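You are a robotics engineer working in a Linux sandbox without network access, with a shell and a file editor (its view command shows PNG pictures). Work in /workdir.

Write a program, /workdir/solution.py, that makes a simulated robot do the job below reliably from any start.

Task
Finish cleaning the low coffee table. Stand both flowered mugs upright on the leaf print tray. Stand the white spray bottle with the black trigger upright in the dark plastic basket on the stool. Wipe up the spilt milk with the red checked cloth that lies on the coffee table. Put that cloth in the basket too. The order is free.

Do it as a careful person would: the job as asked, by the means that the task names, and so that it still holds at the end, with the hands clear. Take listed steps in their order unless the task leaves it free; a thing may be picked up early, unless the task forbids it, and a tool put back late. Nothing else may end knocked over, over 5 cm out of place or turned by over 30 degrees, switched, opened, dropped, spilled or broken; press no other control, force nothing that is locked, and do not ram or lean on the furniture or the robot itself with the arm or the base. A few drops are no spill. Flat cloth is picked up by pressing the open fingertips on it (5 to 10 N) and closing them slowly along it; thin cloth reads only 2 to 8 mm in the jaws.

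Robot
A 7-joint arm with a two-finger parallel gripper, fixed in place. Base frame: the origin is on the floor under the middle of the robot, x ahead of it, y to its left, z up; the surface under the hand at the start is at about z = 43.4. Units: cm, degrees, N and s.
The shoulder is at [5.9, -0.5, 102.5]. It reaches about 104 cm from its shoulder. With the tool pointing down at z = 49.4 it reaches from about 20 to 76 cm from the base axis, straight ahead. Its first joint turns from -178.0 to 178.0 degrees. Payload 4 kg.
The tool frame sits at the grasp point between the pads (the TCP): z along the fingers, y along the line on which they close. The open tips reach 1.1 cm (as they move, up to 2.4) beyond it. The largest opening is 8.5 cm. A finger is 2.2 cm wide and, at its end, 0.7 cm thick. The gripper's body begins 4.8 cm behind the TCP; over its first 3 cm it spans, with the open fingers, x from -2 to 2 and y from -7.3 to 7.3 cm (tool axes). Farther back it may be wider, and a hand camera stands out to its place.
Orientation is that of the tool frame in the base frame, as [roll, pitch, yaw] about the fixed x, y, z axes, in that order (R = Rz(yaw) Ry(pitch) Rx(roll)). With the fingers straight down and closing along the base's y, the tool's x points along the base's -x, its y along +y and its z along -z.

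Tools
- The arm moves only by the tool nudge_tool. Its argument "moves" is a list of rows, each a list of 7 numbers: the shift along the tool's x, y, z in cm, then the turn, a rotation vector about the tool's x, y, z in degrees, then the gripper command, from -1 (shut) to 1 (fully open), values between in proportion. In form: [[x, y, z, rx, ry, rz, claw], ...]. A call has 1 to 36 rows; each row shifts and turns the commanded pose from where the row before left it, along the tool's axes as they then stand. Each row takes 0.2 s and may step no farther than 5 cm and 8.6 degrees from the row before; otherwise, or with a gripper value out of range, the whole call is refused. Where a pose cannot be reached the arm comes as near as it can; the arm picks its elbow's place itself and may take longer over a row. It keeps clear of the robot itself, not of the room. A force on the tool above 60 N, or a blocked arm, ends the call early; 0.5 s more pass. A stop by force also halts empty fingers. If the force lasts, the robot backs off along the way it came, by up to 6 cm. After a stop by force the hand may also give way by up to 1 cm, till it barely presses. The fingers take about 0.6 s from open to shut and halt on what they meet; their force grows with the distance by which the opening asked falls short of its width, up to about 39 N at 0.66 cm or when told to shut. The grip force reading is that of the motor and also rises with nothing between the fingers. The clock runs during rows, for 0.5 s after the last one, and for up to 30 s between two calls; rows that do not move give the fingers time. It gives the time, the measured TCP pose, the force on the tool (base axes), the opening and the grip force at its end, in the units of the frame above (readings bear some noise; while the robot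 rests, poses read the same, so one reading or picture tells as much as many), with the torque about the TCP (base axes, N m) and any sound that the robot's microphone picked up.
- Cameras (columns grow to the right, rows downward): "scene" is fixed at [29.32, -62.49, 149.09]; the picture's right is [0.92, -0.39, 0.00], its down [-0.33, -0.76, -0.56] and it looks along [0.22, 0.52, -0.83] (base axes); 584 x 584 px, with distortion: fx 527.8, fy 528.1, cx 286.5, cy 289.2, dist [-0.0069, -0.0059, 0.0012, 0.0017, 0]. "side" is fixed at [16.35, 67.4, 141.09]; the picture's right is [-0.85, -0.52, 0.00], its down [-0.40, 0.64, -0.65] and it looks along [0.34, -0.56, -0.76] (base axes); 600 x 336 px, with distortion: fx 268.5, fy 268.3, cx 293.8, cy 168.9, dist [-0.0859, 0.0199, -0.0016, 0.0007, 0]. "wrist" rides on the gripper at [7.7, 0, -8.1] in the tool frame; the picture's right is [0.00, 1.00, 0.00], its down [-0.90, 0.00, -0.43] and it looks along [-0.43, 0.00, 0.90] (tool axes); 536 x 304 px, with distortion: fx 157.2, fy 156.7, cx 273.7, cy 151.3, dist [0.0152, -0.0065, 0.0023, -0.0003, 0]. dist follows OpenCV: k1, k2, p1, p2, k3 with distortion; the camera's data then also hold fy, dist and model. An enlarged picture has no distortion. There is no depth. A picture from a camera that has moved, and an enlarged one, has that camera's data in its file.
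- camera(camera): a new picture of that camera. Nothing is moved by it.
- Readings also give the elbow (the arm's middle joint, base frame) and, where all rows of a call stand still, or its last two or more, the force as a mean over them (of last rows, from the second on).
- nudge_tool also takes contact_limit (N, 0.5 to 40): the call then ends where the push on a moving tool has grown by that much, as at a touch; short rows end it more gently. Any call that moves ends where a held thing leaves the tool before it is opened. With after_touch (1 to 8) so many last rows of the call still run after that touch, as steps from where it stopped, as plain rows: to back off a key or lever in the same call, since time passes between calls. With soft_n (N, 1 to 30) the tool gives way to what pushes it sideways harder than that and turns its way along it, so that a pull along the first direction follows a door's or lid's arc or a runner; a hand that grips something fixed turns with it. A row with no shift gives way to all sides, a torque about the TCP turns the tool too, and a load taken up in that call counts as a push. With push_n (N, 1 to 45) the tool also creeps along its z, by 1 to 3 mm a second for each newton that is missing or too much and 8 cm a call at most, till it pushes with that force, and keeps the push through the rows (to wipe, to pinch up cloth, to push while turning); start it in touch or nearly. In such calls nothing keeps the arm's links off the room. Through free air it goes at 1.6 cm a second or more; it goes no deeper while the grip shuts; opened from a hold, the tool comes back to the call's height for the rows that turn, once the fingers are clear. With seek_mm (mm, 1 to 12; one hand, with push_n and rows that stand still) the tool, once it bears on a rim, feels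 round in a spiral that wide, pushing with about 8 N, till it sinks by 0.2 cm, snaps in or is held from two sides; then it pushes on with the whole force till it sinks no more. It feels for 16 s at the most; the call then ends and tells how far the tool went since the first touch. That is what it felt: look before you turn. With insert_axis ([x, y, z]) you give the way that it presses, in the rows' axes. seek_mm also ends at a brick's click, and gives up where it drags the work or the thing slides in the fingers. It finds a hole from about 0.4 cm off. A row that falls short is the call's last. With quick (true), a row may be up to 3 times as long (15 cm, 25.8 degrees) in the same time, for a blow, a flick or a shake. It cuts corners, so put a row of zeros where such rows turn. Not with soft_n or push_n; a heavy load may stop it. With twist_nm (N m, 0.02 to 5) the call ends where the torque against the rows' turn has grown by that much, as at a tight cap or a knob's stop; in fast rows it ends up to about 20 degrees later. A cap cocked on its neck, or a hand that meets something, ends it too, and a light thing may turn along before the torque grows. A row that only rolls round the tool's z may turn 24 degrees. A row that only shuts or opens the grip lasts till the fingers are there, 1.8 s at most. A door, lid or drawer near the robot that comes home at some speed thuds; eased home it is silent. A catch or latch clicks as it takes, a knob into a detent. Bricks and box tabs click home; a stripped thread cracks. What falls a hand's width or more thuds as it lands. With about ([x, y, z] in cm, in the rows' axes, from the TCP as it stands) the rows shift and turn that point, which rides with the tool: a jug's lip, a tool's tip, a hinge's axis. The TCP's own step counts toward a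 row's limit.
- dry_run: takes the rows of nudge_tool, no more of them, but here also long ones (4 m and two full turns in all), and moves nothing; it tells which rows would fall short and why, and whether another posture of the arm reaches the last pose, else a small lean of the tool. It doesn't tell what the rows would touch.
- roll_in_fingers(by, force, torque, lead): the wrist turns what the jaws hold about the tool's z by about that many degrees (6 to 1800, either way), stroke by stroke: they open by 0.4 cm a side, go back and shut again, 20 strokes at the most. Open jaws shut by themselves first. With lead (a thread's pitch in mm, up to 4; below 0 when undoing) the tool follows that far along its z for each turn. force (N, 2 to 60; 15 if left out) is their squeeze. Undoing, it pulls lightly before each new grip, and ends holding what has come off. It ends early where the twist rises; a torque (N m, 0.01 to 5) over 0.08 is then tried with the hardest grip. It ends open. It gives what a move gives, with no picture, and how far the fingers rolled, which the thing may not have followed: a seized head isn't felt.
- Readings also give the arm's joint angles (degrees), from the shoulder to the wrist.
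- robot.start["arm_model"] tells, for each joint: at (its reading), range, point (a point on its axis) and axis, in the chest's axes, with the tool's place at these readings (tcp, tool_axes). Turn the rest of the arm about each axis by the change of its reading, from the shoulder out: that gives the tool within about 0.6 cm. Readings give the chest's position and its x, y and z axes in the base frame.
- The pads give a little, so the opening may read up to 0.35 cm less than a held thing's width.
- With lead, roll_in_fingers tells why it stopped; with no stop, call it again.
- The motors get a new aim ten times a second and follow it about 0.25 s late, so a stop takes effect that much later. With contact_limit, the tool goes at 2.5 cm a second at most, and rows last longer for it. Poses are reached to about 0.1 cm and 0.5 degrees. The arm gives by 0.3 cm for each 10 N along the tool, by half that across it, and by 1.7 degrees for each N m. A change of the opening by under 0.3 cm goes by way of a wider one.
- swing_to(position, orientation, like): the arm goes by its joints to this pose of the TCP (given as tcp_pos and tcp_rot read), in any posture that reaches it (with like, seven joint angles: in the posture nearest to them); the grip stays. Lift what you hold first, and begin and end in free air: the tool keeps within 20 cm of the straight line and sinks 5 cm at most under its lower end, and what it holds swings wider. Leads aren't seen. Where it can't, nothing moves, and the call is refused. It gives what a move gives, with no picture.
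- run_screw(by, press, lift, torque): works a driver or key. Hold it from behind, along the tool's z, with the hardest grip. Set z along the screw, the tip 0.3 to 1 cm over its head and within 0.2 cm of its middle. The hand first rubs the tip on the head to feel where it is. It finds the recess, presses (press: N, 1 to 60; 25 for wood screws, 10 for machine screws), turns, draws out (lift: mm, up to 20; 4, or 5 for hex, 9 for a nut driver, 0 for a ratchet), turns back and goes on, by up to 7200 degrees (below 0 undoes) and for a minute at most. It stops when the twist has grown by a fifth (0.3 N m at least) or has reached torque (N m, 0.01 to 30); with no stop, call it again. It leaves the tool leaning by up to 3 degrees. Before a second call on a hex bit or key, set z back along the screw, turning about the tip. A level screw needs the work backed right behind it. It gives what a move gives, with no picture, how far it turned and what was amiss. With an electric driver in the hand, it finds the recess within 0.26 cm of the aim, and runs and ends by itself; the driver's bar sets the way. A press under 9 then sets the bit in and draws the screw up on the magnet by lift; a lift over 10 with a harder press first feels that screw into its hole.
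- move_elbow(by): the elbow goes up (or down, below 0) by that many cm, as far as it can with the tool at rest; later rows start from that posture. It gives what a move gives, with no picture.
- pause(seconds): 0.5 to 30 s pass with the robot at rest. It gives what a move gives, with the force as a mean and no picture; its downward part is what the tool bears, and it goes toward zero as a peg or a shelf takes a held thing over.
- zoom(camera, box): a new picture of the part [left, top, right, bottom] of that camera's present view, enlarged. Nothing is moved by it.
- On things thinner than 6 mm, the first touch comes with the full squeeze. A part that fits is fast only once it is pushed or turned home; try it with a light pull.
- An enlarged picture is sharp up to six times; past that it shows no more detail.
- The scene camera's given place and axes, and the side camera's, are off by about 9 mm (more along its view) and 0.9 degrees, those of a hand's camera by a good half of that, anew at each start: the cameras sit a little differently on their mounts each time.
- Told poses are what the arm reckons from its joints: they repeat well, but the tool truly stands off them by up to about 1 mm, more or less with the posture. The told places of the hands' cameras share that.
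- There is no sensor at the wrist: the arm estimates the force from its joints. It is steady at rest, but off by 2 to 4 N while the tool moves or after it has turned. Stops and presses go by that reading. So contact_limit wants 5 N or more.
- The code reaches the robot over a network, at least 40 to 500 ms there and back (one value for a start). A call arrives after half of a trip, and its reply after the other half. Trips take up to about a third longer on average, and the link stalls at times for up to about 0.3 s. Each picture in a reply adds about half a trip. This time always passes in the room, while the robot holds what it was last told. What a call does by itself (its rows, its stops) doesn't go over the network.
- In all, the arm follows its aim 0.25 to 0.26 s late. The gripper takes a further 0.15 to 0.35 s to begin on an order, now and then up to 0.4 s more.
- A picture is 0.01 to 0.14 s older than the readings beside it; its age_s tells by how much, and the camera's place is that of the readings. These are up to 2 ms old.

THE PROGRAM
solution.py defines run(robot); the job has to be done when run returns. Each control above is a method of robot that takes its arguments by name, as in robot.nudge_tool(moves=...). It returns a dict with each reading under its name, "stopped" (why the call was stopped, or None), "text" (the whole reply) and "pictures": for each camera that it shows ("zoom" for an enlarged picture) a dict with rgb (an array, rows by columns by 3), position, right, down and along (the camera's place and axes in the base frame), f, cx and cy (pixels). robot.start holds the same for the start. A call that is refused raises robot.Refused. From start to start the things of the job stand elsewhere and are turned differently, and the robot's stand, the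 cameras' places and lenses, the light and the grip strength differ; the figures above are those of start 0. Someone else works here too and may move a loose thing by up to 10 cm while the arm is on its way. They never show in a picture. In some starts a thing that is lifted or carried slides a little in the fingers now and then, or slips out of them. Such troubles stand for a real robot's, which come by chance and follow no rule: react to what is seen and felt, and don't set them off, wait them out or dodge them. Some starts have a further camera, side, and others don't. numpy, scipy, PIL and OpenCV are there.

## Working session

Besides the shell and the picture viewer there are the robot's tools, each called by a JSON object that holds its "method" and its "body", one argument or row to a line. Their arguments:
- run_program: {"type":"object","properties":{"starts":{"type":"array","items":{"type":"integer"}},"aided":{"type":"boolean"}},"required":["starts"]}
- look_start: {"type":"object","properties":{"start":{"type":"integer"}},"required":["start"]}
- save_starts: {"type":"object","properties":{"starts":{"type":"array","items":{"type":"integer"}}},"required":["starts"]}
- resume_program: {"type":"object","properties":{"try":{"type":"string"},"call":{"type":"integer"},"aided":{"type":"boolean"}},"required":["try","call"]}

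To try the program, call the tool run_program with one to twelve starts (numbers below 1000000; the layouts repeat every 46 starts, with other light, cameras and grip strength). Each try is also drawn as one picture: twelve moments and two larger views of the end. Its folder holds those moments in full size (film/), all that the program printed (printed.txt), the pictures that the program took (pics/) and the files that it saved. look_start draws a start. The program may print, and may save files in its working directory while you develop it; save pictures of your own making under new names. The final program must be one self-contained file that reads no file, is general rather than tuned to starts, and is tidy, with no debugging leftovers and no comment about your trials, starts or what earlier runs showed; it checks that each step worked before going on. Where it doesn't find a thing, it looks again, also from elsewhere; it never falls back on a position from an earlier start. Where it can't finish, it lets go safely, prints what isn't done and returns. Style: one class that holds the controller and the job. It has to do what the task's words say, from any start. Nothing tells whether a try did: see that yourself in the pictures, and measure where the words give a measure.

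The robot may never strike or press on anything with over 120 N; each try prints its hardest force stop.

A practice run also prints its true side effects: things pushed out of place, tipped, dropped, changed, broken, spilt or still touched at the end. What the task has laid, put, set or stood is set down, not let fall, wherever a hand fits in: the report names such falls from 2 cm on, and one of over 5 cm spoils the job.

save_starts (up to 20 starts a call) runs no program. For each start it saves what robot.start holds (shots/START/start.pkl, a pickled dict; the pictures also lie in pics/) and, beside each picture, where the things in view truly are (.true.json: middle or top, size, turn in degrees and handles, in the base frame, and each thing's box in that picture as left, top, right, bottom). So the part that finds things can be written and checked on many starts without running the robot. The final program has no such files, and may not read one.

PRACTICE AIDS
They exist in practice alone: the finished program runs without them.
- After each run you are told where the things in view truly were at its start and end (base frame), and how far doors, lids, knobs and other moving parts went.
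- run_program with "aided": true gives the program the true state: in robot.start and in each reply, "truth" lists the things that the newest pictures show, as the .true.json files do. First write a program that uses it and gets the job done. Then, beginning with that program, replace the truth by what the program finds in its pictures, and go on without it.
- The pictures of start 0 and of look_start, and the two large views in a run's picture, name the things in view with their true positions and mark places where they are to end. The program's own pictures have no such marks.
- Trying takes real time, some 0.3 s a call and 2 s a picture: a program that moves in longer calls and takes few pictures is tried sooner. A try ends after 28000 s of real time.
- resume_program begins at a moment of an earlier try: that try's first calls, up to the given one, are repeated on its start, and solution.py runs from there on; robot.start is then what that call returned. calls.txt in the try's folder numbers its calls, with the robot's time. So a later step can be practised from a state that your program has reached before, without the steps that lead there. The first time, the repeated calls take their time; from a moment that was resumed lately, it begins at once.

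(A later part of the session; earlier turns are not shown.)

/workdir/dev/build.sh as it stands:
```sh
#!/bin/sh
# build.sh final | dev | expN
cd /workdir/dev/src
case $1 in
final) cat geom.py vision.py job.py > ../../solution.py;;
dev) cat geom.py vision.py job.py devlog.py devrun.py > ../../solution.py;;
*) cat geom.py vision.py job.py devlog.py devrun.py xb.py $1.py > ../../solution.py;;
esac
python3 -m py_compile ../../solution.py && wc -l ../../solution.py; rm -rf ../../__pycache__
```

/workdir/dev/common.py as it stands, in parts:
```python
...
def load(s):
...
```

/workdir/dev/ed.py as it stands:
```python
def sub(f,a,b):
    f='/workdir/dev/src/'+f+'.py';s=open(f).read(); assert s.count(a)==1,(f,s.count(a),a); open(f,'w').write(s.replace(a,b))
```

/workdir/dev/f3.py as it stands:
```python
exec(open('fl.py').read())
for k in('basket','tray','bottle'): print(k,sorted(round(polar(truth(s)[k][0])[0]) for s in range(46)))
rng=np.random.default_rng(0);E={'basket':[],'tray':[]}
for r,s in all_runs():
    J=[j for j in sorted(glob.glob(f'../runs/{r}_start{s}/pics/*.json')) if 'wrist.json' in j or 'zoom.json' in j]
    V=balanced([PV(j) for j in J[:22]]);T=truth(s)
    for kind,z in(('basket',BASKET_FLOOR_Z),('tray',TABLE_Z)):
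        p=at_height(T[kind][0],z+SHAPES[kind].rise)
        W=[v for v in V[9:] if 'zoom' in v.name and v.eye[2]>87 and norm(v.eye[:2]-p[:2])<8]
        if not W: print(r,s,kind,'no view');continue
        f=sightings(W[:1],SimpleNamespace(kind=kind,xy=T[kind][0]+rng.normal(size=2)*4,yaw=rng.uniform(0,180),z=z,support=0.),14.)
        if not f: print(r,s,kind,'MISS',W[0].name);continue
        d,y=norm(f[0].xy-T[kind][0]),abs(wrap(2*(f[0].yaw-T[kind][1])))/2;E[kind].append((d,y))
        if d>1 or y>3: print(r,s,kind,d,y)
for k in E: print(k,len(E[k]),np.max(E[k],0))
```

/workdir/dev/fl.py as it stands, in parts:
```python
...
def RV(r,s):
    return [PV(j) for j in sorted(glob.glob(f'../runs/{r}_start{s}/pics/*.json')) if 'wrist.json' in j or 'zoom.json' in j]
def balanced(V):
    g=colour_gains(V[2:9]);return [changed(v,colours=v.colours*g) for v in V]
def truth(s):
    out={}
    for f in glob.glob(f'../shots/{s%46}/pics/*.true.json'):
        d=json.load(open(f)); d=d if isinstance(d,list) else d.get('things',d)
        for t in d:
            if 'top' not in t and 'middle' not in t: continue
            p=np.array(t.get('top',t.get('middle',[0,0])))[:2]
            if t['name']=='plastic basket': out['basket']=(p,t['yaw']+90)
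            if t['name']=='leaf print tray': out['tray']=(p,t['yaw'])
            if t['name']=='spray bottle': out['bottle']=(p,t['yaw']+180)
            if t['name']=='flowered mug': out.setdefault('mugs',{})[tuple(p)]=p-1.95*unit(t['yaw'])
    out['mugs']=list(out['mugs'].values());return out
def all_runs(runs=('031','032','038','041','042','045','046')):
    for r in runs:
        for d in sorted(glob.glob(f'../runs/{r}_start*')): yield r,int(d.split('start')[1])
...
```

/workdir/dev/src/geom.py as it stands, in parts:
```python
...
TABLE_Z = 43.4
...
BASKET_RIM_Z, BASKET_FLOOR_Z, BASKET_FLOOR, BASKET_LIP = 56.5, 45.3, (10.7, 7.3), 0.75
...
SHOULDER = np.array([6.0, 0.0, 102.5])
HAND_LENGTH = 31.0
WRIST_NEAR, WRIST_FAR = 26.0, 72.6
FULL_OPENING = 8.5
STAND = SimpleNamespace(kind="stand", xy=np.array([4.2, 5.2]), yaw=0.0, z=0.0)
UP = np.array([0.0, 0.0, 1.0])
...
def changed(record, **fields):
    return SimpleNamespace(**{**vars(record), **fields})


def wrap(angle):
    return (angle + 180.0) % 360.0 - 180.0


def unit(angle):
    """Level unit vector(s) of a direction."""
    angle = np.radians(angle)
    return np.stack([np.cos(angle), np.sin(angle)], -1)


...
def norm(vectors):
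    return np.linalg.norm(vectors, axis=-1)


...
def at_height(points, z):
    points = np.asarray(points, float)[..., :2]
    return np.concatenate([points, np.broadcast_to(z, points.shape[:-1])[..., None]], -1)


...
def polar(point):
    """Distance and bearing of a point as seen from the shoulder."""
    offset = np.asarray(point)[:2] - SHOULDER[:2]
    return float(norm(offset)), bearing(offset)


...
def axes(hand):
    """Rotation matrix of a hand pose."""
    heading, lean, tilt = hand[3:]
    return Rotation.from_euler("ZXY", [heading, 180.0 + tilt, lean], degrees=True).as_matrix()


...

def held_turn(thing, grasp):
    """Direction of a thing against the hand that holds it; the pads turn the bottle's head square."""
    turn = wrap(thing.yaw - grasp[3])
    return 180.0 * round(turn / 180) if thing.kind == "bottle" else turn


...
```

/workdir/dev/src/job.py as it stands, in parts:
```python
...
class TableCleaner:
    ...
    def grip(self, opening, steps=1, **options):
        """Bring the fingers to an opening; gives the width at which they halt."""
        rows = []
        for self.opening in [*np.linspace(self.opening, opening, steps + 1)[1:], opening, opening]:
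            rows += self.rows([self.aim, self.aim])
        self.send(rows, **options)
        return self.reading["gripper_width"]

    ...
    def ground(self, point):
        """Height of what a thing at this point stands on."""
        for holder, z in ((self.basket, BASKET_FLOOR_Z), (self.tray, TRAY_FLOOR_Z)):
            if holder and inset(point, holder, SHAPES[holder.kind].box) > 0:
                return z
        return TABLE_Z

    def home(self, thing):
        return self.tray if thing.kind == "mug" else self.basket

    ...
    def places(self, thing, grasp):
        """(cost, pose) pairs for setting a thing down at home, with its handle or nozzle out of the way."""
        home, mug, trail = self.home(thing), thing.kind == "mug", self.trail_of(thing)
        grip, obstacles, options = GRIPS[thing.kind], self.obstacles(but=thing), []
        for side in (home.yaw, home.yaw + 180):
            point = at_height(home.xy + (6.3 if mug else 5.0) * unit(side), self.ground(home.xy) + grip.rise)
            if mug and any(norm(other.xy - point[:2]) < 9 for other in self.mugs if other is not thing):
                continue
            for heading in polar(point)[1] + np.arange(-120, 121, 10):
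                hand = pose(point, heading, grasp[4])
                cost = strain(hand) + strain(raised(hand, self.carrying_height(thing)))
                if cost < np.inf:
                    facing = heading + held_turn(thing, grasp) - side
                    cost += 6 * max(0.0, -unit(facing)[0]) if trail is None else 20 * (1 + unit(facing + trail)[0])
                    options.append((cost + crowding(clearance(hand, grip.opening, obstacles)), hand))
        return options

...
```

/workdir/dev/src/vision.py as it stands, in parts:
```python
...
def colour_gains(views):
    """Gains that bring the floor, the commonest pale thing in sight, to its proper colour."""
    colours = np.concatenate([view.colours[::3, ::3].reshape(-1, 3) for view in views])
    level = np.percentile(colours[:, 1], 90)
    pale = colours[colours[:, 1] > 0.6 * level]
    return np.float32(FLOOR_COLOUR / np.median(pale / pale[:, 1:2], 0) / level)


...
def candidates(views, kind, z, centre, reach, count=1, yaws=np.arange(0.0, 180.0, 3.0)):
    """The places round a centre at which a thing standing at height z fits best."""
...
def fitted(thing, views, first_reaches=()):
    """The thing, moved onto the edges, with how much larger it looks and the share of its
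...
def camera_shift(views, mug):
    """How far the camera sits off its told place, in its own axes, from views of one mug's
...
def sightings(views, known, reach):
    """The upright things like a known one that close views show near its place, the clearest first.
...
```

View /workdir/runs/046_start41/film.png

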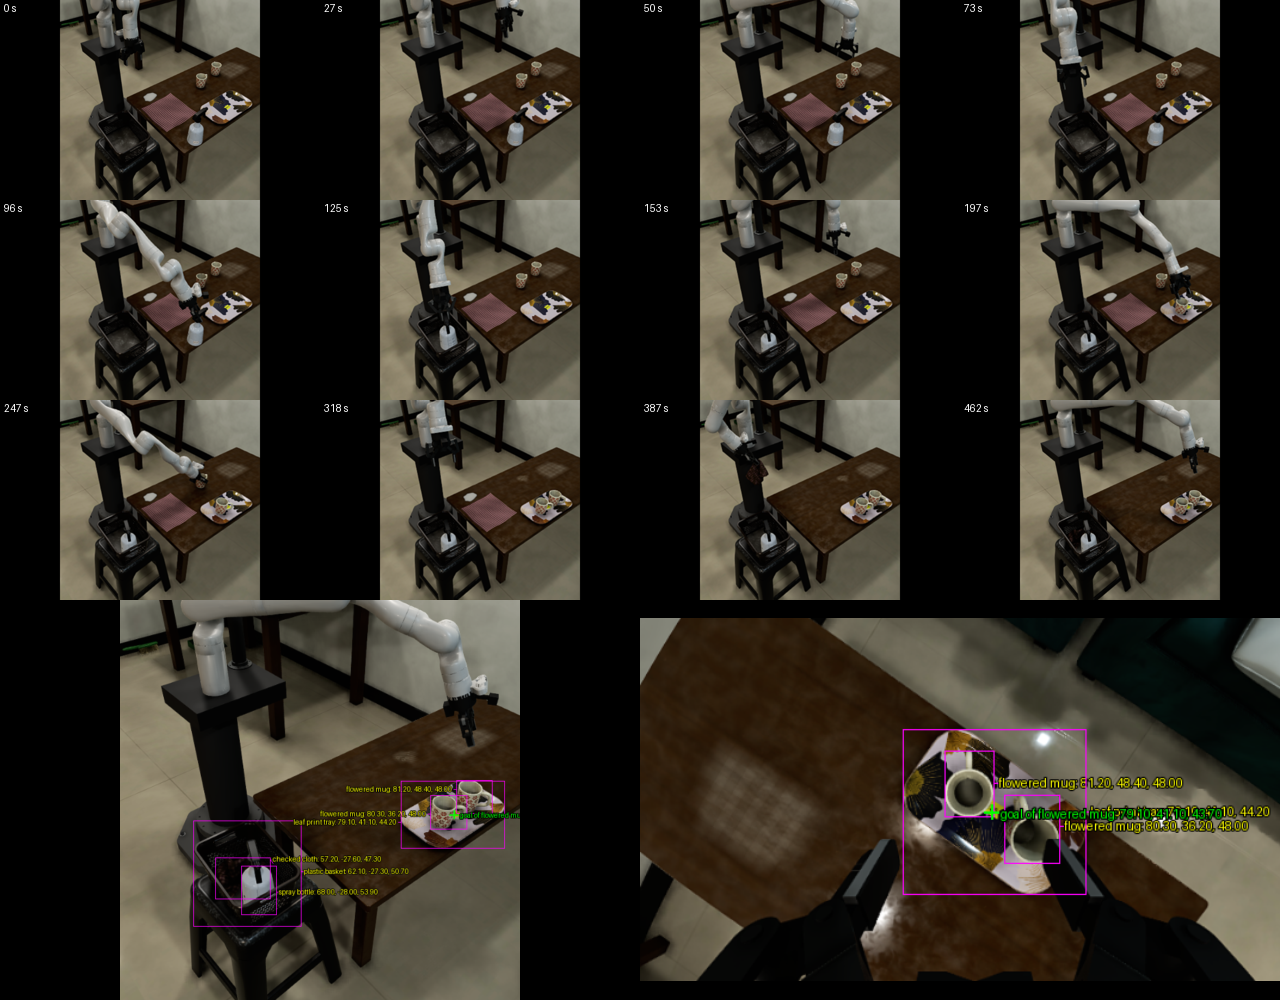

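```bash
cd /workdir/dev; python3 - <<'E'
exec(open('ed.py').read())
s=open('fl.py').read().replace("list(out['mugs'].values())","list(out.get('mugs',{}).values())").replace("f'../shots/{s%46}/pics/*.true.json')","f'../shots/{s%46}/pics/*.true.json')+glob.glob(f'../shots/{s%46+184}/pics/*.true.json')");open('fl.py','w').write(s)
sub('job','''        for side in (home.yaw, home.yaw + 180):
            point = at_height(home.xy + (6.3 if mug else 5.0) * unit(side), self.ground(home.xy) + grip.rise)
''','''        for side, point in zip((home.yaw, home.yaw + 180), at_height(berths(home), self.ground(home.xy) + grip.rise)):
''')
sub('geom','''def held_turn(''','''def berths(holder):
    """The two standing places on the tray or in the basket, drawn in a little if one is at the end of the reach."""
    spacing, play = {"tray": (6.3, 2.5), "basket": (5.0, 0.0)}[holder.kind]
    points = holder.xy + spacing * unit([holder.yaw, holder.yaw + 180])
    return points - np.clip(norm(points - SHOULDER[:2]).max() - EASY_REACH, 0, play) * unit(polar(holder.xy)[1])


def held_turn(''')
sub('geom','''WRIST_NEAR, WRIST_FAR = 26.0, 72.6
''','''WRIST_NEAR, WRIST_FAR = 26.0, 72.6
EASY_REACH = 85.5
''')
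E
time python3 f3.py
```

```text
basket [36, 47, 59, 62, 62, 63, 63, 64, 65, 65, 65, 66, 66, 66, 66, 67, 67, 67, 68, 68, 68, 68, 69, 69, 69, 69, 69, 69, 70, 70, 70, 70, 70, 70, 70, 71, 71, 71, 73, 73, 74, 76, 76, 77, 77, 78]
tray [34, 35, 40, 43, 45, 45, 46, 47, 49, 50, 51, 53, 53, 54, 60, 61, 70, 72, 74, 74, 74, 74, 75, 75, 76, 76, 77, 77, 77, 77, 78, 79, 79, 80, 80, 80, 80, 80, 80, 81, 81, 81, 81, 81, 84, 84]Traceback (most recent call last):
  File "/workdir/dev/f3.py", line 2, in <module>
    for k in('basket','tray','bottle'): print(k,sorted(round(polar(truth(s)[k][0])[0]) for s in range(46)))
                                                ~~~~~~^^^^^^^^^^^^^^^^^^^^^^^^^^^^^^^^^^^^^^^^^^^^^^^^^^^^
  File "/workdir/dev/f3.py", line 2, in <genexpr>
    for k in('basket','tray','bottle'): print(k,sorted(round(polar(truth(s)[k][0])[0]) for s in range(46)))
                                                                   ~~~~~~~~^^^
KeyError: 'bottle'

real	0m0.320s
user	0m0.455s
sys	0m0.045s
```

```bash
cd /workdir/dev; sed -i '2d' f3.py; time python3 f3.py
```

```text
032 79 tray MISS 039_zoom.json
041 97 basket 1.3028435935295342 0.1005488683827025
041 97 tray 1.5395329557013178 0.7431161533372688
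042 111 basket 2.3395976111511034 0.47890758412404466
046 38 tray 1.008474057045431 0.3156547908971561
046 40 basket no view
046 41 tray MISS 040_zoom.json
basket 77 [2.33959761 1.29327921]
tray 76 [1.53953296 0.96424662]
real	0m59.170s
user	0m58.228s
sys	0m0.597s
```

```bash
cd /workdir/dev; cat > f4.py <<'E'
exec(open('fl.py').read())
ims=[]
for r,s,kind,z in(('032',79,'tray',TABLE_Z),('046',41,'tray',TABLE_Z),('042',111,'basket',BASKET_FLOOR_Z)):
    V=balanced(RV(r,s)[:22]);T=truth(s);p=T[kind][0]
    v=[v for v in V[9:] if 'zoom' in v.name and v.eye[2]>87 and norm(v.eye[:2]-p[:2])<8][0]
    print(r,s,T[kind],v.eye)
    for c in candidates([v],kind,z,p,14,3):
        f=fitted(c,[v],{"basket": (1.5,)}.get(kind, ()));print('  ',c.xy.round(1),c.yaw,round(c.score,2),f.xy.round(1),round(f.yaw,1),round(f.support,2),round(f.growth,2))
        f=fitted(c,[v],(1.5,));print('       ',f.xy.round(1),round(f.yaw,1),round(f.support,2),round(f.growth,2))
    ims.append(cv2.resize(v.rgb[...,::-1],(530,300)))
cv2.imwrite('a.png',np.hstack(ims))
E
python3 f4.py
```

```text
032 79 (array([76.4, 31.4]), -84.0) [76.29 31.52 89.85]
   [76.4 31.4] 96.0 0.47 [76.2 31.1] 95.7 0.88 0.26
        [76.2 31.1] 95.7 0.89 0.26
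   [84.1 24. ] 6.0 0.31 [84.2 24. ] 5.8 0.32 0.05
        [84.3 24.1] 5.8 0.32 0.11
   [68.4 38.4] 3.0 0.3 [68.2 38.2] 5.6 0.35 0.01
        [68.2 38.3] 5.7 0.32 -0.04
046 41 (array([79.1, 41.1]), -93.0) [79.84 41.7  89.92]
   [78.8 41.1] 93.0 0.4 [78.6 41.1] 93.3 0.29 0.04
        [78.5 41. ] 93.4 0.29 0.04
   [86.4 33.1] 0.0 0.33 [86.7 33. ] -2.7 0.32 0.1
        [86.7 33. ] -2.8 0.32 0.12
   [77.4 47. ] 105.0 0.31 [77.5 46.8] 104.8 0.11 -0.0
        [77.2 46.8] 102.6 0.12 0.04
042 111 (array([ 8.8, 67.5]), 44.0) [ 9.   67.17 89.98]
   [ 8.8 67.5] 45.0 0.72 [ 8.6 67.3] 43.9 0.83 0.1
        [ 8.6 67.3] 43.9 0.83 0.1
   [ 2.9 67.2] 135.0 0.26 [ 3.8 67.3] 133.9 0.38 0.08
        [ 3.8 67.3] 133.9 0.38 0.08
   [ 8.5 61.6] 132.0 0.2 [ 8.7 62.5] 133.8 0.41 0.22
        [ 8.7 62.5] 133.8 0.41 0.22
```

View /workdir/dev/a.png

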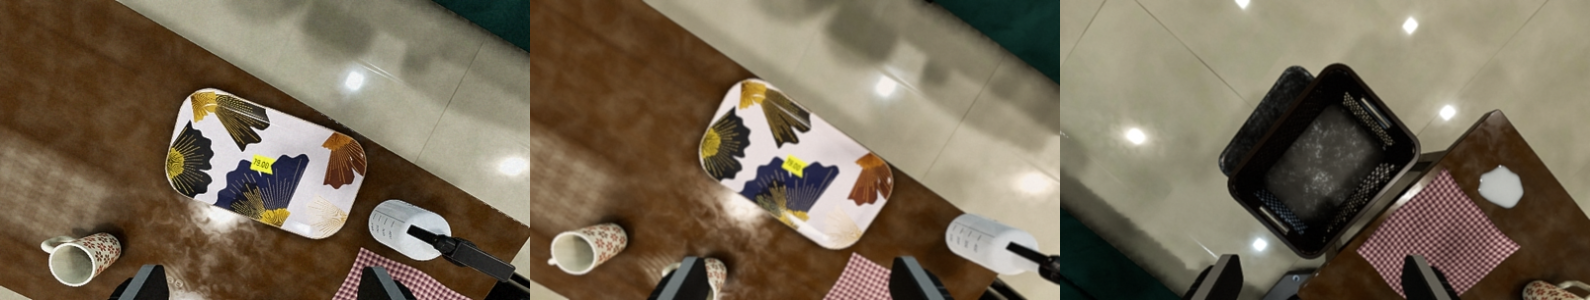

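```bash
cd /workdir/dev; cat > f5.py <<'E'
# collect calibrated close views of tray and basket
exec(open('fl.py').read())
import pickle
out=[]
for r,s in all_runs():
    if s%46==26: lim=22
    else: lim=400
    V=balanced(RV(r,s)[:lim]);T=truth(s)
    m=min(T['mugs'],key=lambda p:norm(p-V[10].eye[:2]))
    sh=camera_shift(V[9:12],SimpleNamespace(kind='mug',xy=m,z=TABLE_Z))
    if sh is None: print(r,s,'no calibration');continue
    g=colour_gains([changed(v,colours=cv2.GaussianBlur(np.float32(v.rgb),(0,0),.6)) for v in V[2:9]])
    for kind,z in(('basket',BASKET_FLOOR_Z),('tray',TABLE_Z)):
        p=T[kind][0]
        W=[v for v in V[9:] if 'zoom' in v.name and abs(v.eye[2]-90)<.6 and norm(v.eye[:2]-p)<(7 if s==40 else 1.6)]
        for v in W[:1]+W[1:][-1:]:
            out.append((r,s,kind,z,T[kind],changed(v,colours=None,free=np.uint8(v.free),eye=v.eye+v.axes@sh,gains=g)))
pickle.dump(out,open('holders.pkl','wb'));print(len(out))
E
python3 f5.py; cat > f6.py <<'E'
exec(open('fl.py').read())
import pickle,sys,time
from multiprocessing import Pool
cv2.setNumThreads(1)
D=pickle.load(open('holders.pkl','rb'))
def one(i):
    r,s,kind,z,T,v=D[i];rng=np.random.default_rng(i)
    v=changed(v,colours=cv2.GaussianBlur(np.float32(v.rgb),(0,0),.6)*v.gains,free=np.float32(v.free));R=[]
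    for k in range(int(sys.argv[1])):
        f=sightings([v],SimpleNamespace(kind=kind,xy=T[0]+rng.normal(size=2)*2,yaw=T[1]+rng.uniform(-9,9),z=z,support=float(k>0)),14.)
        R.append((norm(f[0].xy-T[0]),abs(wrap(2*(f[0].yaw-T[1])))/2,f[0].support) if f else (99,99,0))
    return np.array(R)
t=time.time()
with Pool(2) as P: R=P.map(one,range(len(D)))
for d,r in zip(D,R):
    if (r[:,0]>.8).any() or (r[:,1]>2.5).any(): print(d[:3],d[5].name[:3],r.round(1).tolist())
for kind in('basket','tray'):
    r=np.vstack([r for d,r in zip(D,R) if d[2]==kind]);print(kind,len(r),'miss',(r[:,0]>50).sum(),'wrong',((r[:,0]<50)&((r[:,0]>.8)|(r[:,1]>2.5))).sum(),'support pct',np.percentile(r[:,2],[1,5,50]).round(2))
print(time.time()-t)
E
OMP_NUM_THREADS=1 python3 f6.py 4
```

```text
Traceback (most recent call last):
  File "/workdir/dev/f5.py", line 9, in <module>
    m=min(T['mugs'],key=lambda p:norm(p-V[10].eye[:2]))
ValueError: min() iterable argument is empty
Traceback (most recent call last):
  File "/workdir/dev/f6.py", line 5, in <module>
    D=pickle.load(open('holders.pkl','rb'))
                  ~~~~^^^^^^^^^^^^^^^^^^^^
FileNotFoundError: [Errno 2] No such file or directory: 'holders.pkl'
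```

```bash
cd /workdir/dev; python3 - <<'E'
s=open('f5.py').read()
s=s.replace("m=min(T['mugs'],key=lambda p:norm(p-V[10].eye[:2]))","v=V[10];H,W=v.rgb.shape[:2];ray=v.axes@np.r_[(np.array([W/2,H/2])-v.middle)/v.focal,1];m=(v.eye+ray*(51.9-v.eye[2])/ray[2])[:2]")
open('f5.py','w').write(s)
E
python3 f5.py;OMP_NUM_THREADS=1 python3 f6.py 4
```

```text
304
basket 600 miss 0 wrong 0 support pct [0.61 0.66 0.8 ]
tray 616 miss 0 wrong 0 support pct [0.72 0.76 0.88]
134.86712384223938
```

```bash
cd /workdir/dev; sh build.sh final; cp ../solution.py sol_047.py; awk 'length>120' ../solution.py
```

```text
1424 ../../solution.py
```

{"method": "run_program", "body": {
  "starts": [40,41,82,83,84,85,86,87,88,89,90,91]
}}

```text
start 40: the program ran to its end; ended at 385 s after 233 calls; force stops 0; side effects: none; picture: runs/048_start40/film.png
truly, at the start (base frame, cm): flowered mug middle [33.0, 55.0, 47.7], turned 86.0 degrees; leaf print tray top [54.9, 62.3, 43.7], turned -81.0 degrees; flowered mug middle [27.7, 76.6, 47.7], turned 119.0 degrees; spray bottle middle [52.2, 30.0, 52.0], turned -90.0 degrees; plastic basket top [41.6, -2.3, 45.3], turned 12.0 degrees; checked cloth middle [37.4, 34.8, 43.6], its own corners [[24.3, 48.6, 43.5], [23.7, 22.6, 43.5], [49.9, 22.1, 43.5], [49.5, 46.7, 46.1]], 100% lying open; plastic basket middle [41.6, -2.3, 50.7], turned 12.0 degrees; spray head middle [52.2, 30.8, 54.6], turned -90.0 degrees; black spray nozzle middle [52.2, 35.9, 64.0], turned to 90.0 degrees (shut 0.0, open 90.0); black spray trigger middle [52.2, 34.8, 60.6], turned to -0.0 degrees (shut 0.0, open 22.0)
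truly, at the end (base frame, cm): flowered mug middle [57.5, 55.7, 48.0], turned -14.0 degrees; leaf print tray top [54.9, 62.3, 43.7], turned -81.0 degrees; flowered mug middle [54.4, 70.2, 48.0], turned 69.0 degrees; spray bottle middle [42.7, -7.2, 53.9], turned -120.0 degrees; plastic basket top [41.6, -2.3, 45.3], turned 12.0 degrees; checked cloth middle [39.8, 1.1, 47.1], its own corners [[43.8, -1.2, 45.4], [39.2, -3.1, 45.5], [39.6, -8.8, 45.3], [46.0, 7.5, 47.9]], 21% lying open; plastic basket middle [41.6, -2.3, 50.7], turned 12.0 degrees; spray head middle [43.1, -6.6, 56.5], turned -120.0 degrees; black spray nozzle middle [45.8, -2.1, 65.9], turned to 90.0 degrees (shut 0.0, open 90.0); black spray trigger middle [45.2, -3.1, 62.5], turned to -0.0 degrees (shut 0.0, open 22.0)
truly, parts that move: black spray nozzle turns from 0 (shut) to 90 (open) degrees: 90 at the start, 90 to 90 on the way, 90 at the end; black spray trigger turns from 0 (shut) to 22 (open) degrees: -0 at the start, -0 to -0 on the way, -0 at the end

start 41: the program ran to its end; ended at 453 s after 211 calls; force stops 0; side effects: none; picture: runs/048_start41/film.png
truly, at the start (base frame, cm): flowered mug middle [47.3, 68.1, 47.7], turned 140.0 degrees; leaf print tray top [79.1, 41.1, 43.7], turned -93.0 degrees; flowered mug middle [51.8, 48.0, 47.7], turned 94.0 degrees; spray bottle middle [84.5, 5.0, 52.0], turned -90.0 degrees; plastic basket top [62.1, -27.3, 45.3], turned -94.0 degrees; checked cloth middle [57.1, 9.8, 43.5], its own corners [[43.8, 23.5, 43.5], [43.4, -2.5, 43.5], [69.7, -3.2, 43.5], [70.1, 22.8, 43.5]], 100% lying open; plastic basket middle [62.1, -27.3, 50.7], turned -94.0 degrees
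truly, at the end (base frame, cm): flowered mug middle [75.3, 34.0, 48.0], turned 173.0 degrees; leaf print tray top [79.1, 41.1, 43.7], turned -93.0 degrees; flowered mug middle [79.7, 47.0, 48.0], turned 23.0 degrees; spray bottle middle [67.9, -28.1, 53.9], turned 156.0 degrees; checked cloth middle [55.8, -27.3, 47.7], its own corners [[53.8, -21.5, 45.5], [52.7, -24.4, 45.4], [56.8, -31.0, 45.4], [59.1, -30.0, 46.0]], 20% lying open; plastic basket middle [62.1, -27.3, 50.7], turned -94.0 degrees; leaf print tray middle [79.1, 41.1, 44.2], turned -93.0 degrees
truly, parts that move: black spray nozzle turns from 0 (shut) to 90 (open) degrees: 90 at the start, 90 to 90 on the way, 90 at the end; black spray trigger turns from 0 (shut) to 22 (open) degrees: -0 at the start, -0 to -0 on the way, -0 at the end

start 82: the program ran to its end; ended at 306 s after 188 calls; force stops 0; side effects: none; picture: runs/048_start82/film.png
truly, at the start (base frame, cm): flowered mug middle [69.0, -36.5, 47.7], turned 165.0 degrees; leaf print tray top [45.2, -45.7, 43.7], turned 75.0 degrees; flowered mug middle [80.9, -3.5, 47.7], turned 46.0 degrees; spray bottle middle [38.0, 0.3, 52.0], turned 90.0 degrees; plastic basket top [52.8, 48.9, 45.3], turned -69.0 degrees; checked cloth middle [57.8, 10.2, 43.5], its own corners [[71.2, -3.5, 43.5], [71.6, 22.5, 43.5], [45.3, 23.3, 43.5], [44.9, -2.8, 43.5]], 100% lying open; plastic basket middle [52.8, 48.9, 50.7], turned -69.0 degrees; spray head middle [38.0, -0.5, 54.6], turned 90.0 degrees
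truly, at the end (base frame, cm): flowered mug middle [45.3, -38.3, 48.0], turned 137.0 degrees; leaf print tray top [45.2, -45.7, 43.7], turned 75.0 degrees; flowered mug middle [44.8, -52.6, 48.0], turned -34.0 degrees; spray bottle middle [48.2, 47.4, 53.9], turned 48.0 degrees; plastic basket top [52.8, 48.9, 45.3], turned -69.0 degrees; checked cloth middle [55.9, 51.1, 47.6], its own corners [[58.0, 56.6, 46.3], [52.6, 51.0, 45.4], [53.6, 43.7, 45.4], [56.2, 47.1, 45.4]], 18% lying open; plastic basket middle [52.8, 48.9, 50.7], turned -69.0 degrees; leaf print tray middle [45.2, -45.7, 44.2], turned 75.0 degrees
truly, parts that move: black spray nozzle turns from 0 (shut) to 90 (open) degrees: 90 at the start, 90 to 90 on the way, 90 at the end; black spray trigger turns from 0 (shut) to 22 (open) degrees: -0 at the start, -0 to -0 on the way, -0 at the end

start 83: the program ran to its end; ended at 310 s after 201 calls; force stops 0; side effects: none; picture: runs/048_start83/film.png
truly, at the start (base frame, cm): flowered mug middle [79.6, 32.3, 47.7], turned 140.0 degrees; leaf print tray top [52.3, 10.0, 43.7], turned -158.0 degrees; flowered mug middle [59.6, 45.6, 47.7], turned 100.0 degrees; spray bottle middle [12.7, 48.1, 52.0], turned 135.0 degrees; plastic basket top [-1.8, 77.1, 45.3], turned 109.0 degrees; checked cloth middle [26.6, 55.1, 43.5], its own corners [[45.7, 55.0, 43.5], [27.5, 73.5, 43.5], [8.7, 55.1, 43.5], [26.6, 36.9, 43.5]], 100% lying open; plastic basket middle [-1.8, 77.1, 50.7], turned 109.0 degrees; black spray nozzle middle [16.9, 43.9, 64.0], turned to 90.0 degrees (shut 0.0, open 90.0); spray head middle [13.3, 47.5, 54.6], turned 135.0 degrees; black spray trigger middle [16.1, 44.7, 60.6], turned to -0.0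 degrees (shut 0.0, open 22.0)
truly, at the end (base frame, cm): flowered mug middle [45.1, 9.0, 48.0], turned 131.0 degrees; leaf print tray top [52.3, 10.0, 43.7], turned -158.0 degrees; flowered mug middle [59.5, 13.3, 48.0], turned 28.0 degrees; spray bottle middle [-6.5, 75.3, 53.9], turned 129.0 degrees; plastic basket top [-1.8, 77.1, 45.3], turned 109.0 degrees; checked cloth middle [1.4, 78.3, 47.2], its own corners [[-1.4, 75.8, 45.4], [-1.9, 80.4, 45.4], [-7.8, 82.5, 45.4], [7.3, 73.0, 48.2]], 21% lying open; plastic basket middle [-1.8, 77.1, 50.7], turned 109.0 degrees; black spray nozzle middle [-2.8, 70.5, 66.0], turned to 90.0 degrees (shut 0.0, open 90.0); spray head middle [-6.0, 74.6, 56.5], turned 129.0 degrees; black spray trigger middle [-3.5, 71.5, 62.6], turned to -0.0 degrees (shut 0.0, open 22.0)
truly, parts that move: black spray nozzle turns from 0 (shut) to 90 (open) degrees: 90 at the start, 90 to 90 on the way, 90 at the end; black spray trigger turns from 0 (shut) to 22 (open) degrees: -0 at the start, -0 to -0 on the way, -0 at the end

start 84: the program ran to its end; ended at 334 s after 191 calls; force stops 0; side effects: none; picture: runs/048_start84/film.png
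truly, at the start (base frame, cm): flowered mug middle [72.9, 2.1, 47.7], turned -24.0 degrees; leaf print tray top [57.7, -10.7, 43.7], turned -36.0 degrees; flowered mug middle [80.3, 20.6, 47.7], turned -74.0 degrees; spray bottle middle [26.8, 19.9, 52.0], turned 135.0 degrees; plastic basket top [8.8, 59.0, 45.3], turned 131.0 degrees; checked cloth middle [40.8, 33.9, 43.5], its own corners [[59.9, 33.8, 43.5], [41.8, 52.4, 43.5], [22.7, 34.3, 43.5], [40.8, 15.7, 43.5]], 100% lying open; plastic basket middle [8.8, 59.0, 50.7], turned 131.0 degrees; black spray nozzle middle [31.0, 15.7, 64.0], turned to 90.0 degrees (shut 0.0, open 90.0); spray head middle [27.3, 19.3, 54.6], turned 135.0 degrees; black spray trigger middle [30.2, 16.5, 60.6], turned to -0.0 degrees (shut 0.0, open 22.0)
truly, at the end (base frame, cm): flowered mug middle [64.7, -15.0, 48.0], turned -14.0 degrees; leaf print tray top [57.7, -10.7, 43.7], turned -36.0 degrees; flowered mug middle [51.2, -8.1, 48.0], turned -138.0 degrees; spray bottle middle [12.5, 62.3, 53.9], turned -96.0 degrees; plastic basket top [8.8, 59.0, 45.3], turned 131.0 degrees; checked cloth middle [4.6, 56.3, 46.9], its own corners [[0.7, 59.6, 45.4], [2.0, 58.1, 45.4], [6.9, 50.4, 45.4], [5.2, 51.6, 45.4]], 19% lying open; plastic basket middle [8.8, 59.0, 50.7], turned 131.0 degrees; leaf print tray middle [57.7, -10.7, 44.2], turned -36.0 degrees
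truly, parts that move: black spray nozzle turns from 0 (shut) to 90 (open) degrees: 90 at the start, 90 to 90 on the way, 90 at the end; black spray trigger turns from 0 (shut) to 22 (open) degrees: -0 at the start, -0 to -0 on the way, -0 at the end

start 85: the program ran to its end; ended at 380 s after 192 calls; force stops 0; side effects: none; picture: runs/048_start85/film.png
truly, at the start (base frame, cm): flowered mug middle [80.0, 14.5, 47.7], turned 26.0 degrees; leaf print tray top [49.5, 9.6, 43.7], turned -40.0 degrees; flowered mug middle [77.0, 30.7, 47.7], turned -51.0 degrees; spray bottle middle [12.0, 33.2, 52.0], turned 135.0 degrees; plastic basket top [2.1, 70.3, 45.3], turned 44.0 degrees; checked cloth middle [33.7, 48.1, 43.5], its own corners [[52.8, 47.9, 43.5], [34.7, 66.5, 43.5], [15.6, 48.5, 43.5], [33.7, 29.8, 43.5]], 100% lying open; plastic basket middle [2.1, 70.3, 50.7], turned 44.0 degrees; spray head middle [12.5, 32.6, 54.6], turned 135.0 degrees; black spray nozzle middle [16.1, 29.0, 64.0], turned to 90.0 degrees (shut 0.0, open 90.0); black spray trigger middle [15.3, 29.8, 60.6], turned to -0.0 degrees (shut 0.0, open 22.0)
truly, at the end (base frame, cm): flowered mug middle [56.3, 5.7, 48.0], turned 6.0 degrees; leaf print tray top [49.5, 9.6, 43.7], turned -40.0 degrees; flowered mug middle [46.0, 14.8, 48.0], turned 48.0 degrees; spray bottle middle [5.6, 66.9, 53.9], turned 90.0 degrees; plastic basket top [2.1, 70.3, 45.3], turned 44.0 degrees; checked cloth middle [-0.7, 74.4, 47.6], its own corners [[-1.4, 76.6, 45.4], [-3.3, 78.7, 45.5], [-2.9, 71.4, 45.4], [-2.9, 68.1, 45.5]], 17% lying open; plastic basket middle [2.1, 70.3, 50.7], turned 44.0 degrees; leaf print tray middle [49.5, 9.6, 44.2], turned -40.0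 degrees
truly, parts that move: black spray nozzle turns from 0 (shut) to 90 (open) degrees: 90 at the start, 90 to 90 on the way, 90 at the end; black spray trigger turns from 0 (shut) to 22 (open) degrees: -0 at the start, -0 to -0 on the way, -0 at the end

start 86: the program ran to its end; ended at 482 s after 278 calls; force stops 0; side effects: none; picture: runs/048_start86/film.png
truly, at the start (base frame, cm): flowered mug middle [33.0, 55.0, 47.7], turned 86.0 degrees; leaf print tray top [54.9, 62.3, 43.7], turned -81.0 degrees; flowered mug middle [27.7, 76.6, 47.7], turned 119.0 degrees; spray bottle middle [52.2, 30.0, 52.0], turned -90.0 degrees; plastic basket top [41.6, -2.3, 45.3], turned 12.0 degrees; checked cloth middle [37.4, 34.8, 43.6], its own corners [[24.3, 48.6, 43.5], [23.7, 22.5, 43.5], [49.9, 22.1, 43.5], [49.5, 46.7, 46.1]], 100% lying open; plastic basket middle [41.6, -2.3, 50.7], turned 12.0 degrees; black spray nozzle middle [52.2, 35.9, 64.0], turned to 90.0 degrees (shut 0.0, open 90.0); spray head middle [52.2, 30.8, 54.6], turned -90.0 degrees; black spray trigger middle [52.2, 34.8, 60.6], turned to -0.0 degrees (shut 0.0, open 22.0)
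truly, at the end (base frame, cm): flowered mug middle [57.5, 56.5, 48.0], turned 14.0 degrees; leaf print tray top [54.9, 62.3, 43.7], turned -81.0 degrees; flowered mug middle [54.4, 70.8, 48.0], turned 75.0 degrees; spray bottle middle [42.7, -7.3, 53.9], turned -121.0 degrees; plastic basket top [41.6, -2.3, 45.3], turned 12.0 degrees; checked cloth middle [38.1, 0.7, 47.1], its own corners [[40.2, 0.0, 45.4], [36.8, -2.7, 45.4], [38.3, -11.1, 45.4], [45.2, 1.6, 45.4]], 22% lying open; plastic basket middle [41.6, -2.3, 50.7], turned 12.0 degrees; spray head middle [43.1, -6.7, 56.5], turned -121.0 degrees; black spray nozzle middle [45.7, -2.2, 65.9], turned to 90.0 degrees (shut 0.0, open 90.0); black spray trigger middle [45.2, -3.2, 62.5], turned to -0.0 degrees (shut 0.0, open 22.0)
truly, parts that move: black spray nozzle turns from 0 (shut) to 90 (open) degrees: 90 at the start, 90 to 90 on the way, 90 at the end; black spray trigger turns from 0 (shut) to 22 (open) degrees: -0 at the start, -0 to -0 on the way, -0 at the end
mug onto the tray: the mug slipped out of the fingers

start 87: the program ran to its end; ended at 334 s after 198 calls; force stops 0; side effects: none; picture: runs/048_start87/film.png
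truly, at the start (base frame, cm): flowered mug middle [47.3, 68.1, 47.7], turned 140.0 degrees; leaf print tray top [79.1, 41.1, 43.7], turned -93.0 degrees; flowered mug middle [51.8, 47.9, 47.7], turned 94.0 degrees; spray bottle middle [84.5, 5.0, 52.0], turned -90.0 degrees; plastic basket top [62.1, -27.3, 45.3], turned -94.0 degrees; checked cloth middle [57.2, 9.8, 43.5], its own corners [[43.8, 23.5, 43.5], [43.4, -2.5, 43.5], [69.7, -3.3, 43.5], [70.1, 22.8, 43.5]], 100% lying open; plastic basket middle [62.1, -27.3, 50.7], turned -94.0 degrees; black spray nozzle middle [84.5, 10.9, 64.0], turned to 90.0 degrees (shut 0.0, open 90.0); spray head middle [84.5, 5.8, 54.6], turned -90.0 degrees; black spray trigger middle [84.5, 9.8, 60.6], turned to -0.0 degrees (shut 0.0, open 22.0)
truly, at the end (base frame, cm): flowered mug middle [78.0, 48.3, 48.0], turned 74.0 degrees; leaf print tray top [79.1, 41.1, 43.7], turned -93.0 degrees; flowered mug middle [78.7, 33.9, 48.0], turned -5.0 degrees; spray bottle middle [67.9, -28.1, 53.9], turned 156.0 degrees; plastic basket top [62.1, -27.3, 45.3], turned -94.0 degrees; checked cloth middle [56.9, -28.0, 47.7], its own corners [[54.7, -22.5, 45.5], [54.0, -26.0, 45.4], [58.6, -30.7, 45.4], [60.0, -30.2, 45.7]], 19% lying open; plastic basket middle [62.1, -27.3, 50.7], turned -94.0 degrees; leaf print tray middle [79.1, 41.1, 44.2], turned -93.0 degrees
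truly, parts that move: black spray nozzle turns from 0 (shut) to 90 (open) degrees: 90 at the start, 90 to 90 on the way, 90 at the end; black spray trigger turns from 0 (shut) to 22 (open) degrees: -0 at the start, -0 to -0 on the way, -0 at the end

start 88: the program ran to its end; ended at 407 s after 238 calls; force stops 0; side effects: none; picture: runs/048_start88/film.png
truly, at the start (base frame, cm): flowered mug middle [49.2, 37.8, 47.7], turned 131.0 degrees; leaf print tray top [80.3, 31.7, 43.7], turned -122.0 degrees; flowered mug middle [44.1, 19.9, 47.7], turned -152.0 degrees; spray bottle middle [75.8, 0.0, 52.0], turned -90.0 degrees; plastic basket top [69.1, -28.2, 45.3], turned -100.0 degrees; checked cloth middle [62.4, 4.7, 43.6], its own corners [[49.0, 18.3, 43.5], [48.9, -7.8, 43.5], [75.1, -7.9, 43.6], [74.6, 16.7, 46.3]], 100% lying open; plastic basket middle [69.1, -28.2, 50.7], turned -100.0 degrees
truly, at the end (base frame, cm): flowered mug middle [74.4, 26.0, 48.0], turned -175.0 degrees; leaf print tray top [80.3, 31.7, 43.7], turned -122.0 degrees; flowered mug middle [83.5, 38.7, 48.0], turned 76.0 degrees; spray bottle middle [64.3, -27.0, 53.9], turned 125.0 degrees; plastic basket top [69.1, -28.2, 45.3], turned -100.0 degrees; checked cloth middle [72.8, -27.4, 46.7], its own corners [[69.9, -27.1, 45.4], [68.1, -23.2, 45.4], [61.1, -19.7, 46.3], [74.8, -36.8, 45.4]], 28% lying open; plastic basket middle [69.1, -28.2, 50.7], turned -100.0 degrees; spray head middle [64.8, -27.7, 56.5], turned 125.0 degrees; black spray nozzle middle [67.7, -31.9, 65.9], turned to 90.0 degrees (shut 0.0, open 90.0); black spray trigger middle [67.1, -31.0, 62.5], turned to -0.0 degrees (shut 0.0, open 22.0)
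truly, parts that move: black spray nozzle turns from 0 (shut) to 90 (open) degrees: 90 at the start, 90 to 90 on the way, 90 at the end; black spray trigger turns from 0 (shut) to 22 (open) degrees: -0 at the start, -0 to -0 on the way, -0 at the end

start 89: the program ran to its end; ended at 360 s after 194 calls; force stops 0; side effects: none; picture: runs/048_start89/film.png
truly, at the start (base frame, cm): flowered mug middle [46.0, 66.9, 47.7], turned 106.0 degrees; leaf print tray top [74.1, 48.5, 43.7], turned -70.0 degrees; flowered mug middle [48.7, 38.2, 47.7], turned 23.0 degrees; spray bottle middle [82.0, 18.3, 52.0], turned -90.0 degrees; plastic basket top [69.9, -25.2, 45.3], turned -99.0 degrees; checked cloth middle [62.1, 9.8, 43.5], its own corners [[48.8, 23.5, 43.5], [48.4, -2.5, 43.5], [74.7, -3.2, 43.5], [75.1, 22.8, 43.5]], 100% lying open; plastic basket middle [69.9, -25.2, 50.7], turned -99.0 degrees
truly, at the end (base frame, cm): flowered mug middle [77.7, 43.2, 48.0], turned 21.0 degrees; leaf print tray top [74.1, 48.5, 43.7], turned -70.0 degrees; flowered mug middle [73.6, 55.0, 48.0], turned 20.0 degrees; spray bottle middle [74.9, -26.1, 53.9], turned 160.0 degrees; plastic basket top [69.9, -25.2, 45.3], turned -99.0 degrees; checked cloth middle [65.8, -24.6, 47.7], its own corners [[64.0, -24.9, 45.4], [58.8, -27.4, 45.8], [69.6, -21.1, 45.4], [71.1, -18.7, 45.4]], 17% lying open; plastic basket middle [69.9, -25.2, 50.7], turned -99.0 degrees; leaf print tray middle [74.1, 48.5, 44.2], turned -70.0 degrees
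truly, parts that move: black spray nozzle turns from 0 (shut) to 90 (open) degrees: 90 at the start, 90 to 90 on the way, 90 at the end; black spray trigger turns from 0 (shut) to 22 (open) degrees: -0 at the start, -0 to -0 on the way, -0 at the end

start 90: the program ran to its end; ended at 344 s after 205 calls; force stops 0; side effects: none; picture: runs/048_start90/film.png
truly, at the start (base frame, cm): flowered mug middle [48.3, 27.7, 47.7], turned -70.0 degrees; leaf print tray top [45.5, -3.8, 43.7], turned -53.0 degrees; flowered mug middle [76.3, 30.8, 47.7], turned 143.0 degrees; spray bottle middle [19.9, 26.7, 52.0], turned 135.0 degrees; plastic basket top [-1.6, 69.2, 45.3], turned 137.0 degrees; checked cloth middle [26.7, 48.1, 43.5], its own corners [[45.8, 47.9, 43.5], [27.6, 66.5, 43.5], [8.5, 48.5, 43.5], [26.7, 29.8, 43.5]], 100% lying open; plastic basket middle [-1.6, 69.2, 50.7], turned 137.0 degrees; spray head middle [20.5, 26.2, 54.6], turned 135.0 degrees; black spray nozzle middle [24.1, 22.5, 64.0], turned to 90.0 degrees (shut 0.0, open 90.0); black spray trigger middle [23.3, 23.3, 60.6], turned to -0.0 degrees (shut 0.0, open 22.0)
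truly, at the end (base frame, cm): flowered mug middle [48.1, -9.7, 48.0], turned -145.0 degrees; leaf print tray top [45.5, -3.8, 43.7], turned -53.0 degrees; flowered mug middle [41.4, 3.1, 48.0], turned 105.0 degrees; spray bottle middle [-5.2, 66.3, 53.9], turned 100.0 degrees; plastic basket top [-1.6, 69.2, 45.3], turned 136.0 degrees; checked cloth middle [0.4, 73.8, 47.7], its own corners [[-5.2, 73.7, 45.8], [-0.9, 77.5, 45.4], [1.0, 72.6, 45.4], [4.7, 75.9, 45.5]], 18% lying open; plastic basket middle [-1.6, 69.2, 50.7], turned 136.0 degrees; leaf print tray middle [45.5, -3.8, 44.2], turned -53.0 degrees
truly, parts that move: black spray nozzle turns from 0 (shut) to 90 (open) degrees: 90 at the start, 90 to 90 on the way, 90 at the end; black spray trigger turns from 0 (shut) to 22 (open) degrees: -0 at the start, -0 to -0 on the way, -0 at the end
bottle into the basket: the bottle slipped out of the fingers

start 91: the program ran to its end; ended at 377 s after 222 calls; force stops 0; side effects: none; picture: runs/048_start91/film.png
truly, at the start (base frame, cm): flowered mug middle [40.8, 60.5, 47.7], turned 82.0 degrees; leaf print tray top [77.6, 35.8, 43.7], turned 35.0 degrees; flowered mug middle [49.4, 28.5, 47.7], turned 169.0 degrees; spray bottle middle [82.0, 8.1, 52.0], turned -90.0 degrees; plastic basket top [68.4, -23.3, 45.3], turned 178.0 degrees; checked cloth middle [62.2, 9.9, 43.6], its own corners [[48.9, 23.5, 43.5], [48.5, -2.5, 43.5], [74.7, -3.2, 43.5], [74.7, 22.6, 45.2]], 100% lying open; plastic basket middle [68.4, -23.3, 50.7], turned 178.0 degrees; spray head middle [82.0, 8.9, 54.6], turned -90.0 degrees
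truly, at the end (base frame, cm): flowered mug middle [83.6, 39.9, 48.0], turned 28.0 degrees; leaf print tray top [77.6, 35.8, 43.7], turned 35.0 degrees; flowered mug middle [69.8, 31.5, 48.0], turned -173.0 degrees; spray bottle middle [68.5, -28.5, 53.9], turned 156.0 degrees; plastic basket top [68.4, -23.3, 45.3], turned 178.0 degrees; checked cloth middle [70.6, -18.1, 47.7], its own corners [[66.2, -16.0, 45.4], [64.8, -12.9, 45.4], [73.8, -16.8, 45.4], [73.1, -18.6, 45.4]], 17% lying open; plastic basket middle [68.4, -23.3, 50.7], turned 178.0 degrees; leaf print tray middle [77.6, 35.8, 44.2], turned 35.0 degrees
truly, parts that move: black spray nozzle turns from 0 (shut) to 90 (open) degrees: 90 at the start, 90 to 90 on the way, 90 at the end; black spray trigger turns from 0 (shut) to 22 (open) degrees: -0 at the start, -0 to -0 on the way, -0 at the end
```

```bash
cd /workdir/dev; python3 mk.py 048
```

```text
(no output)
```

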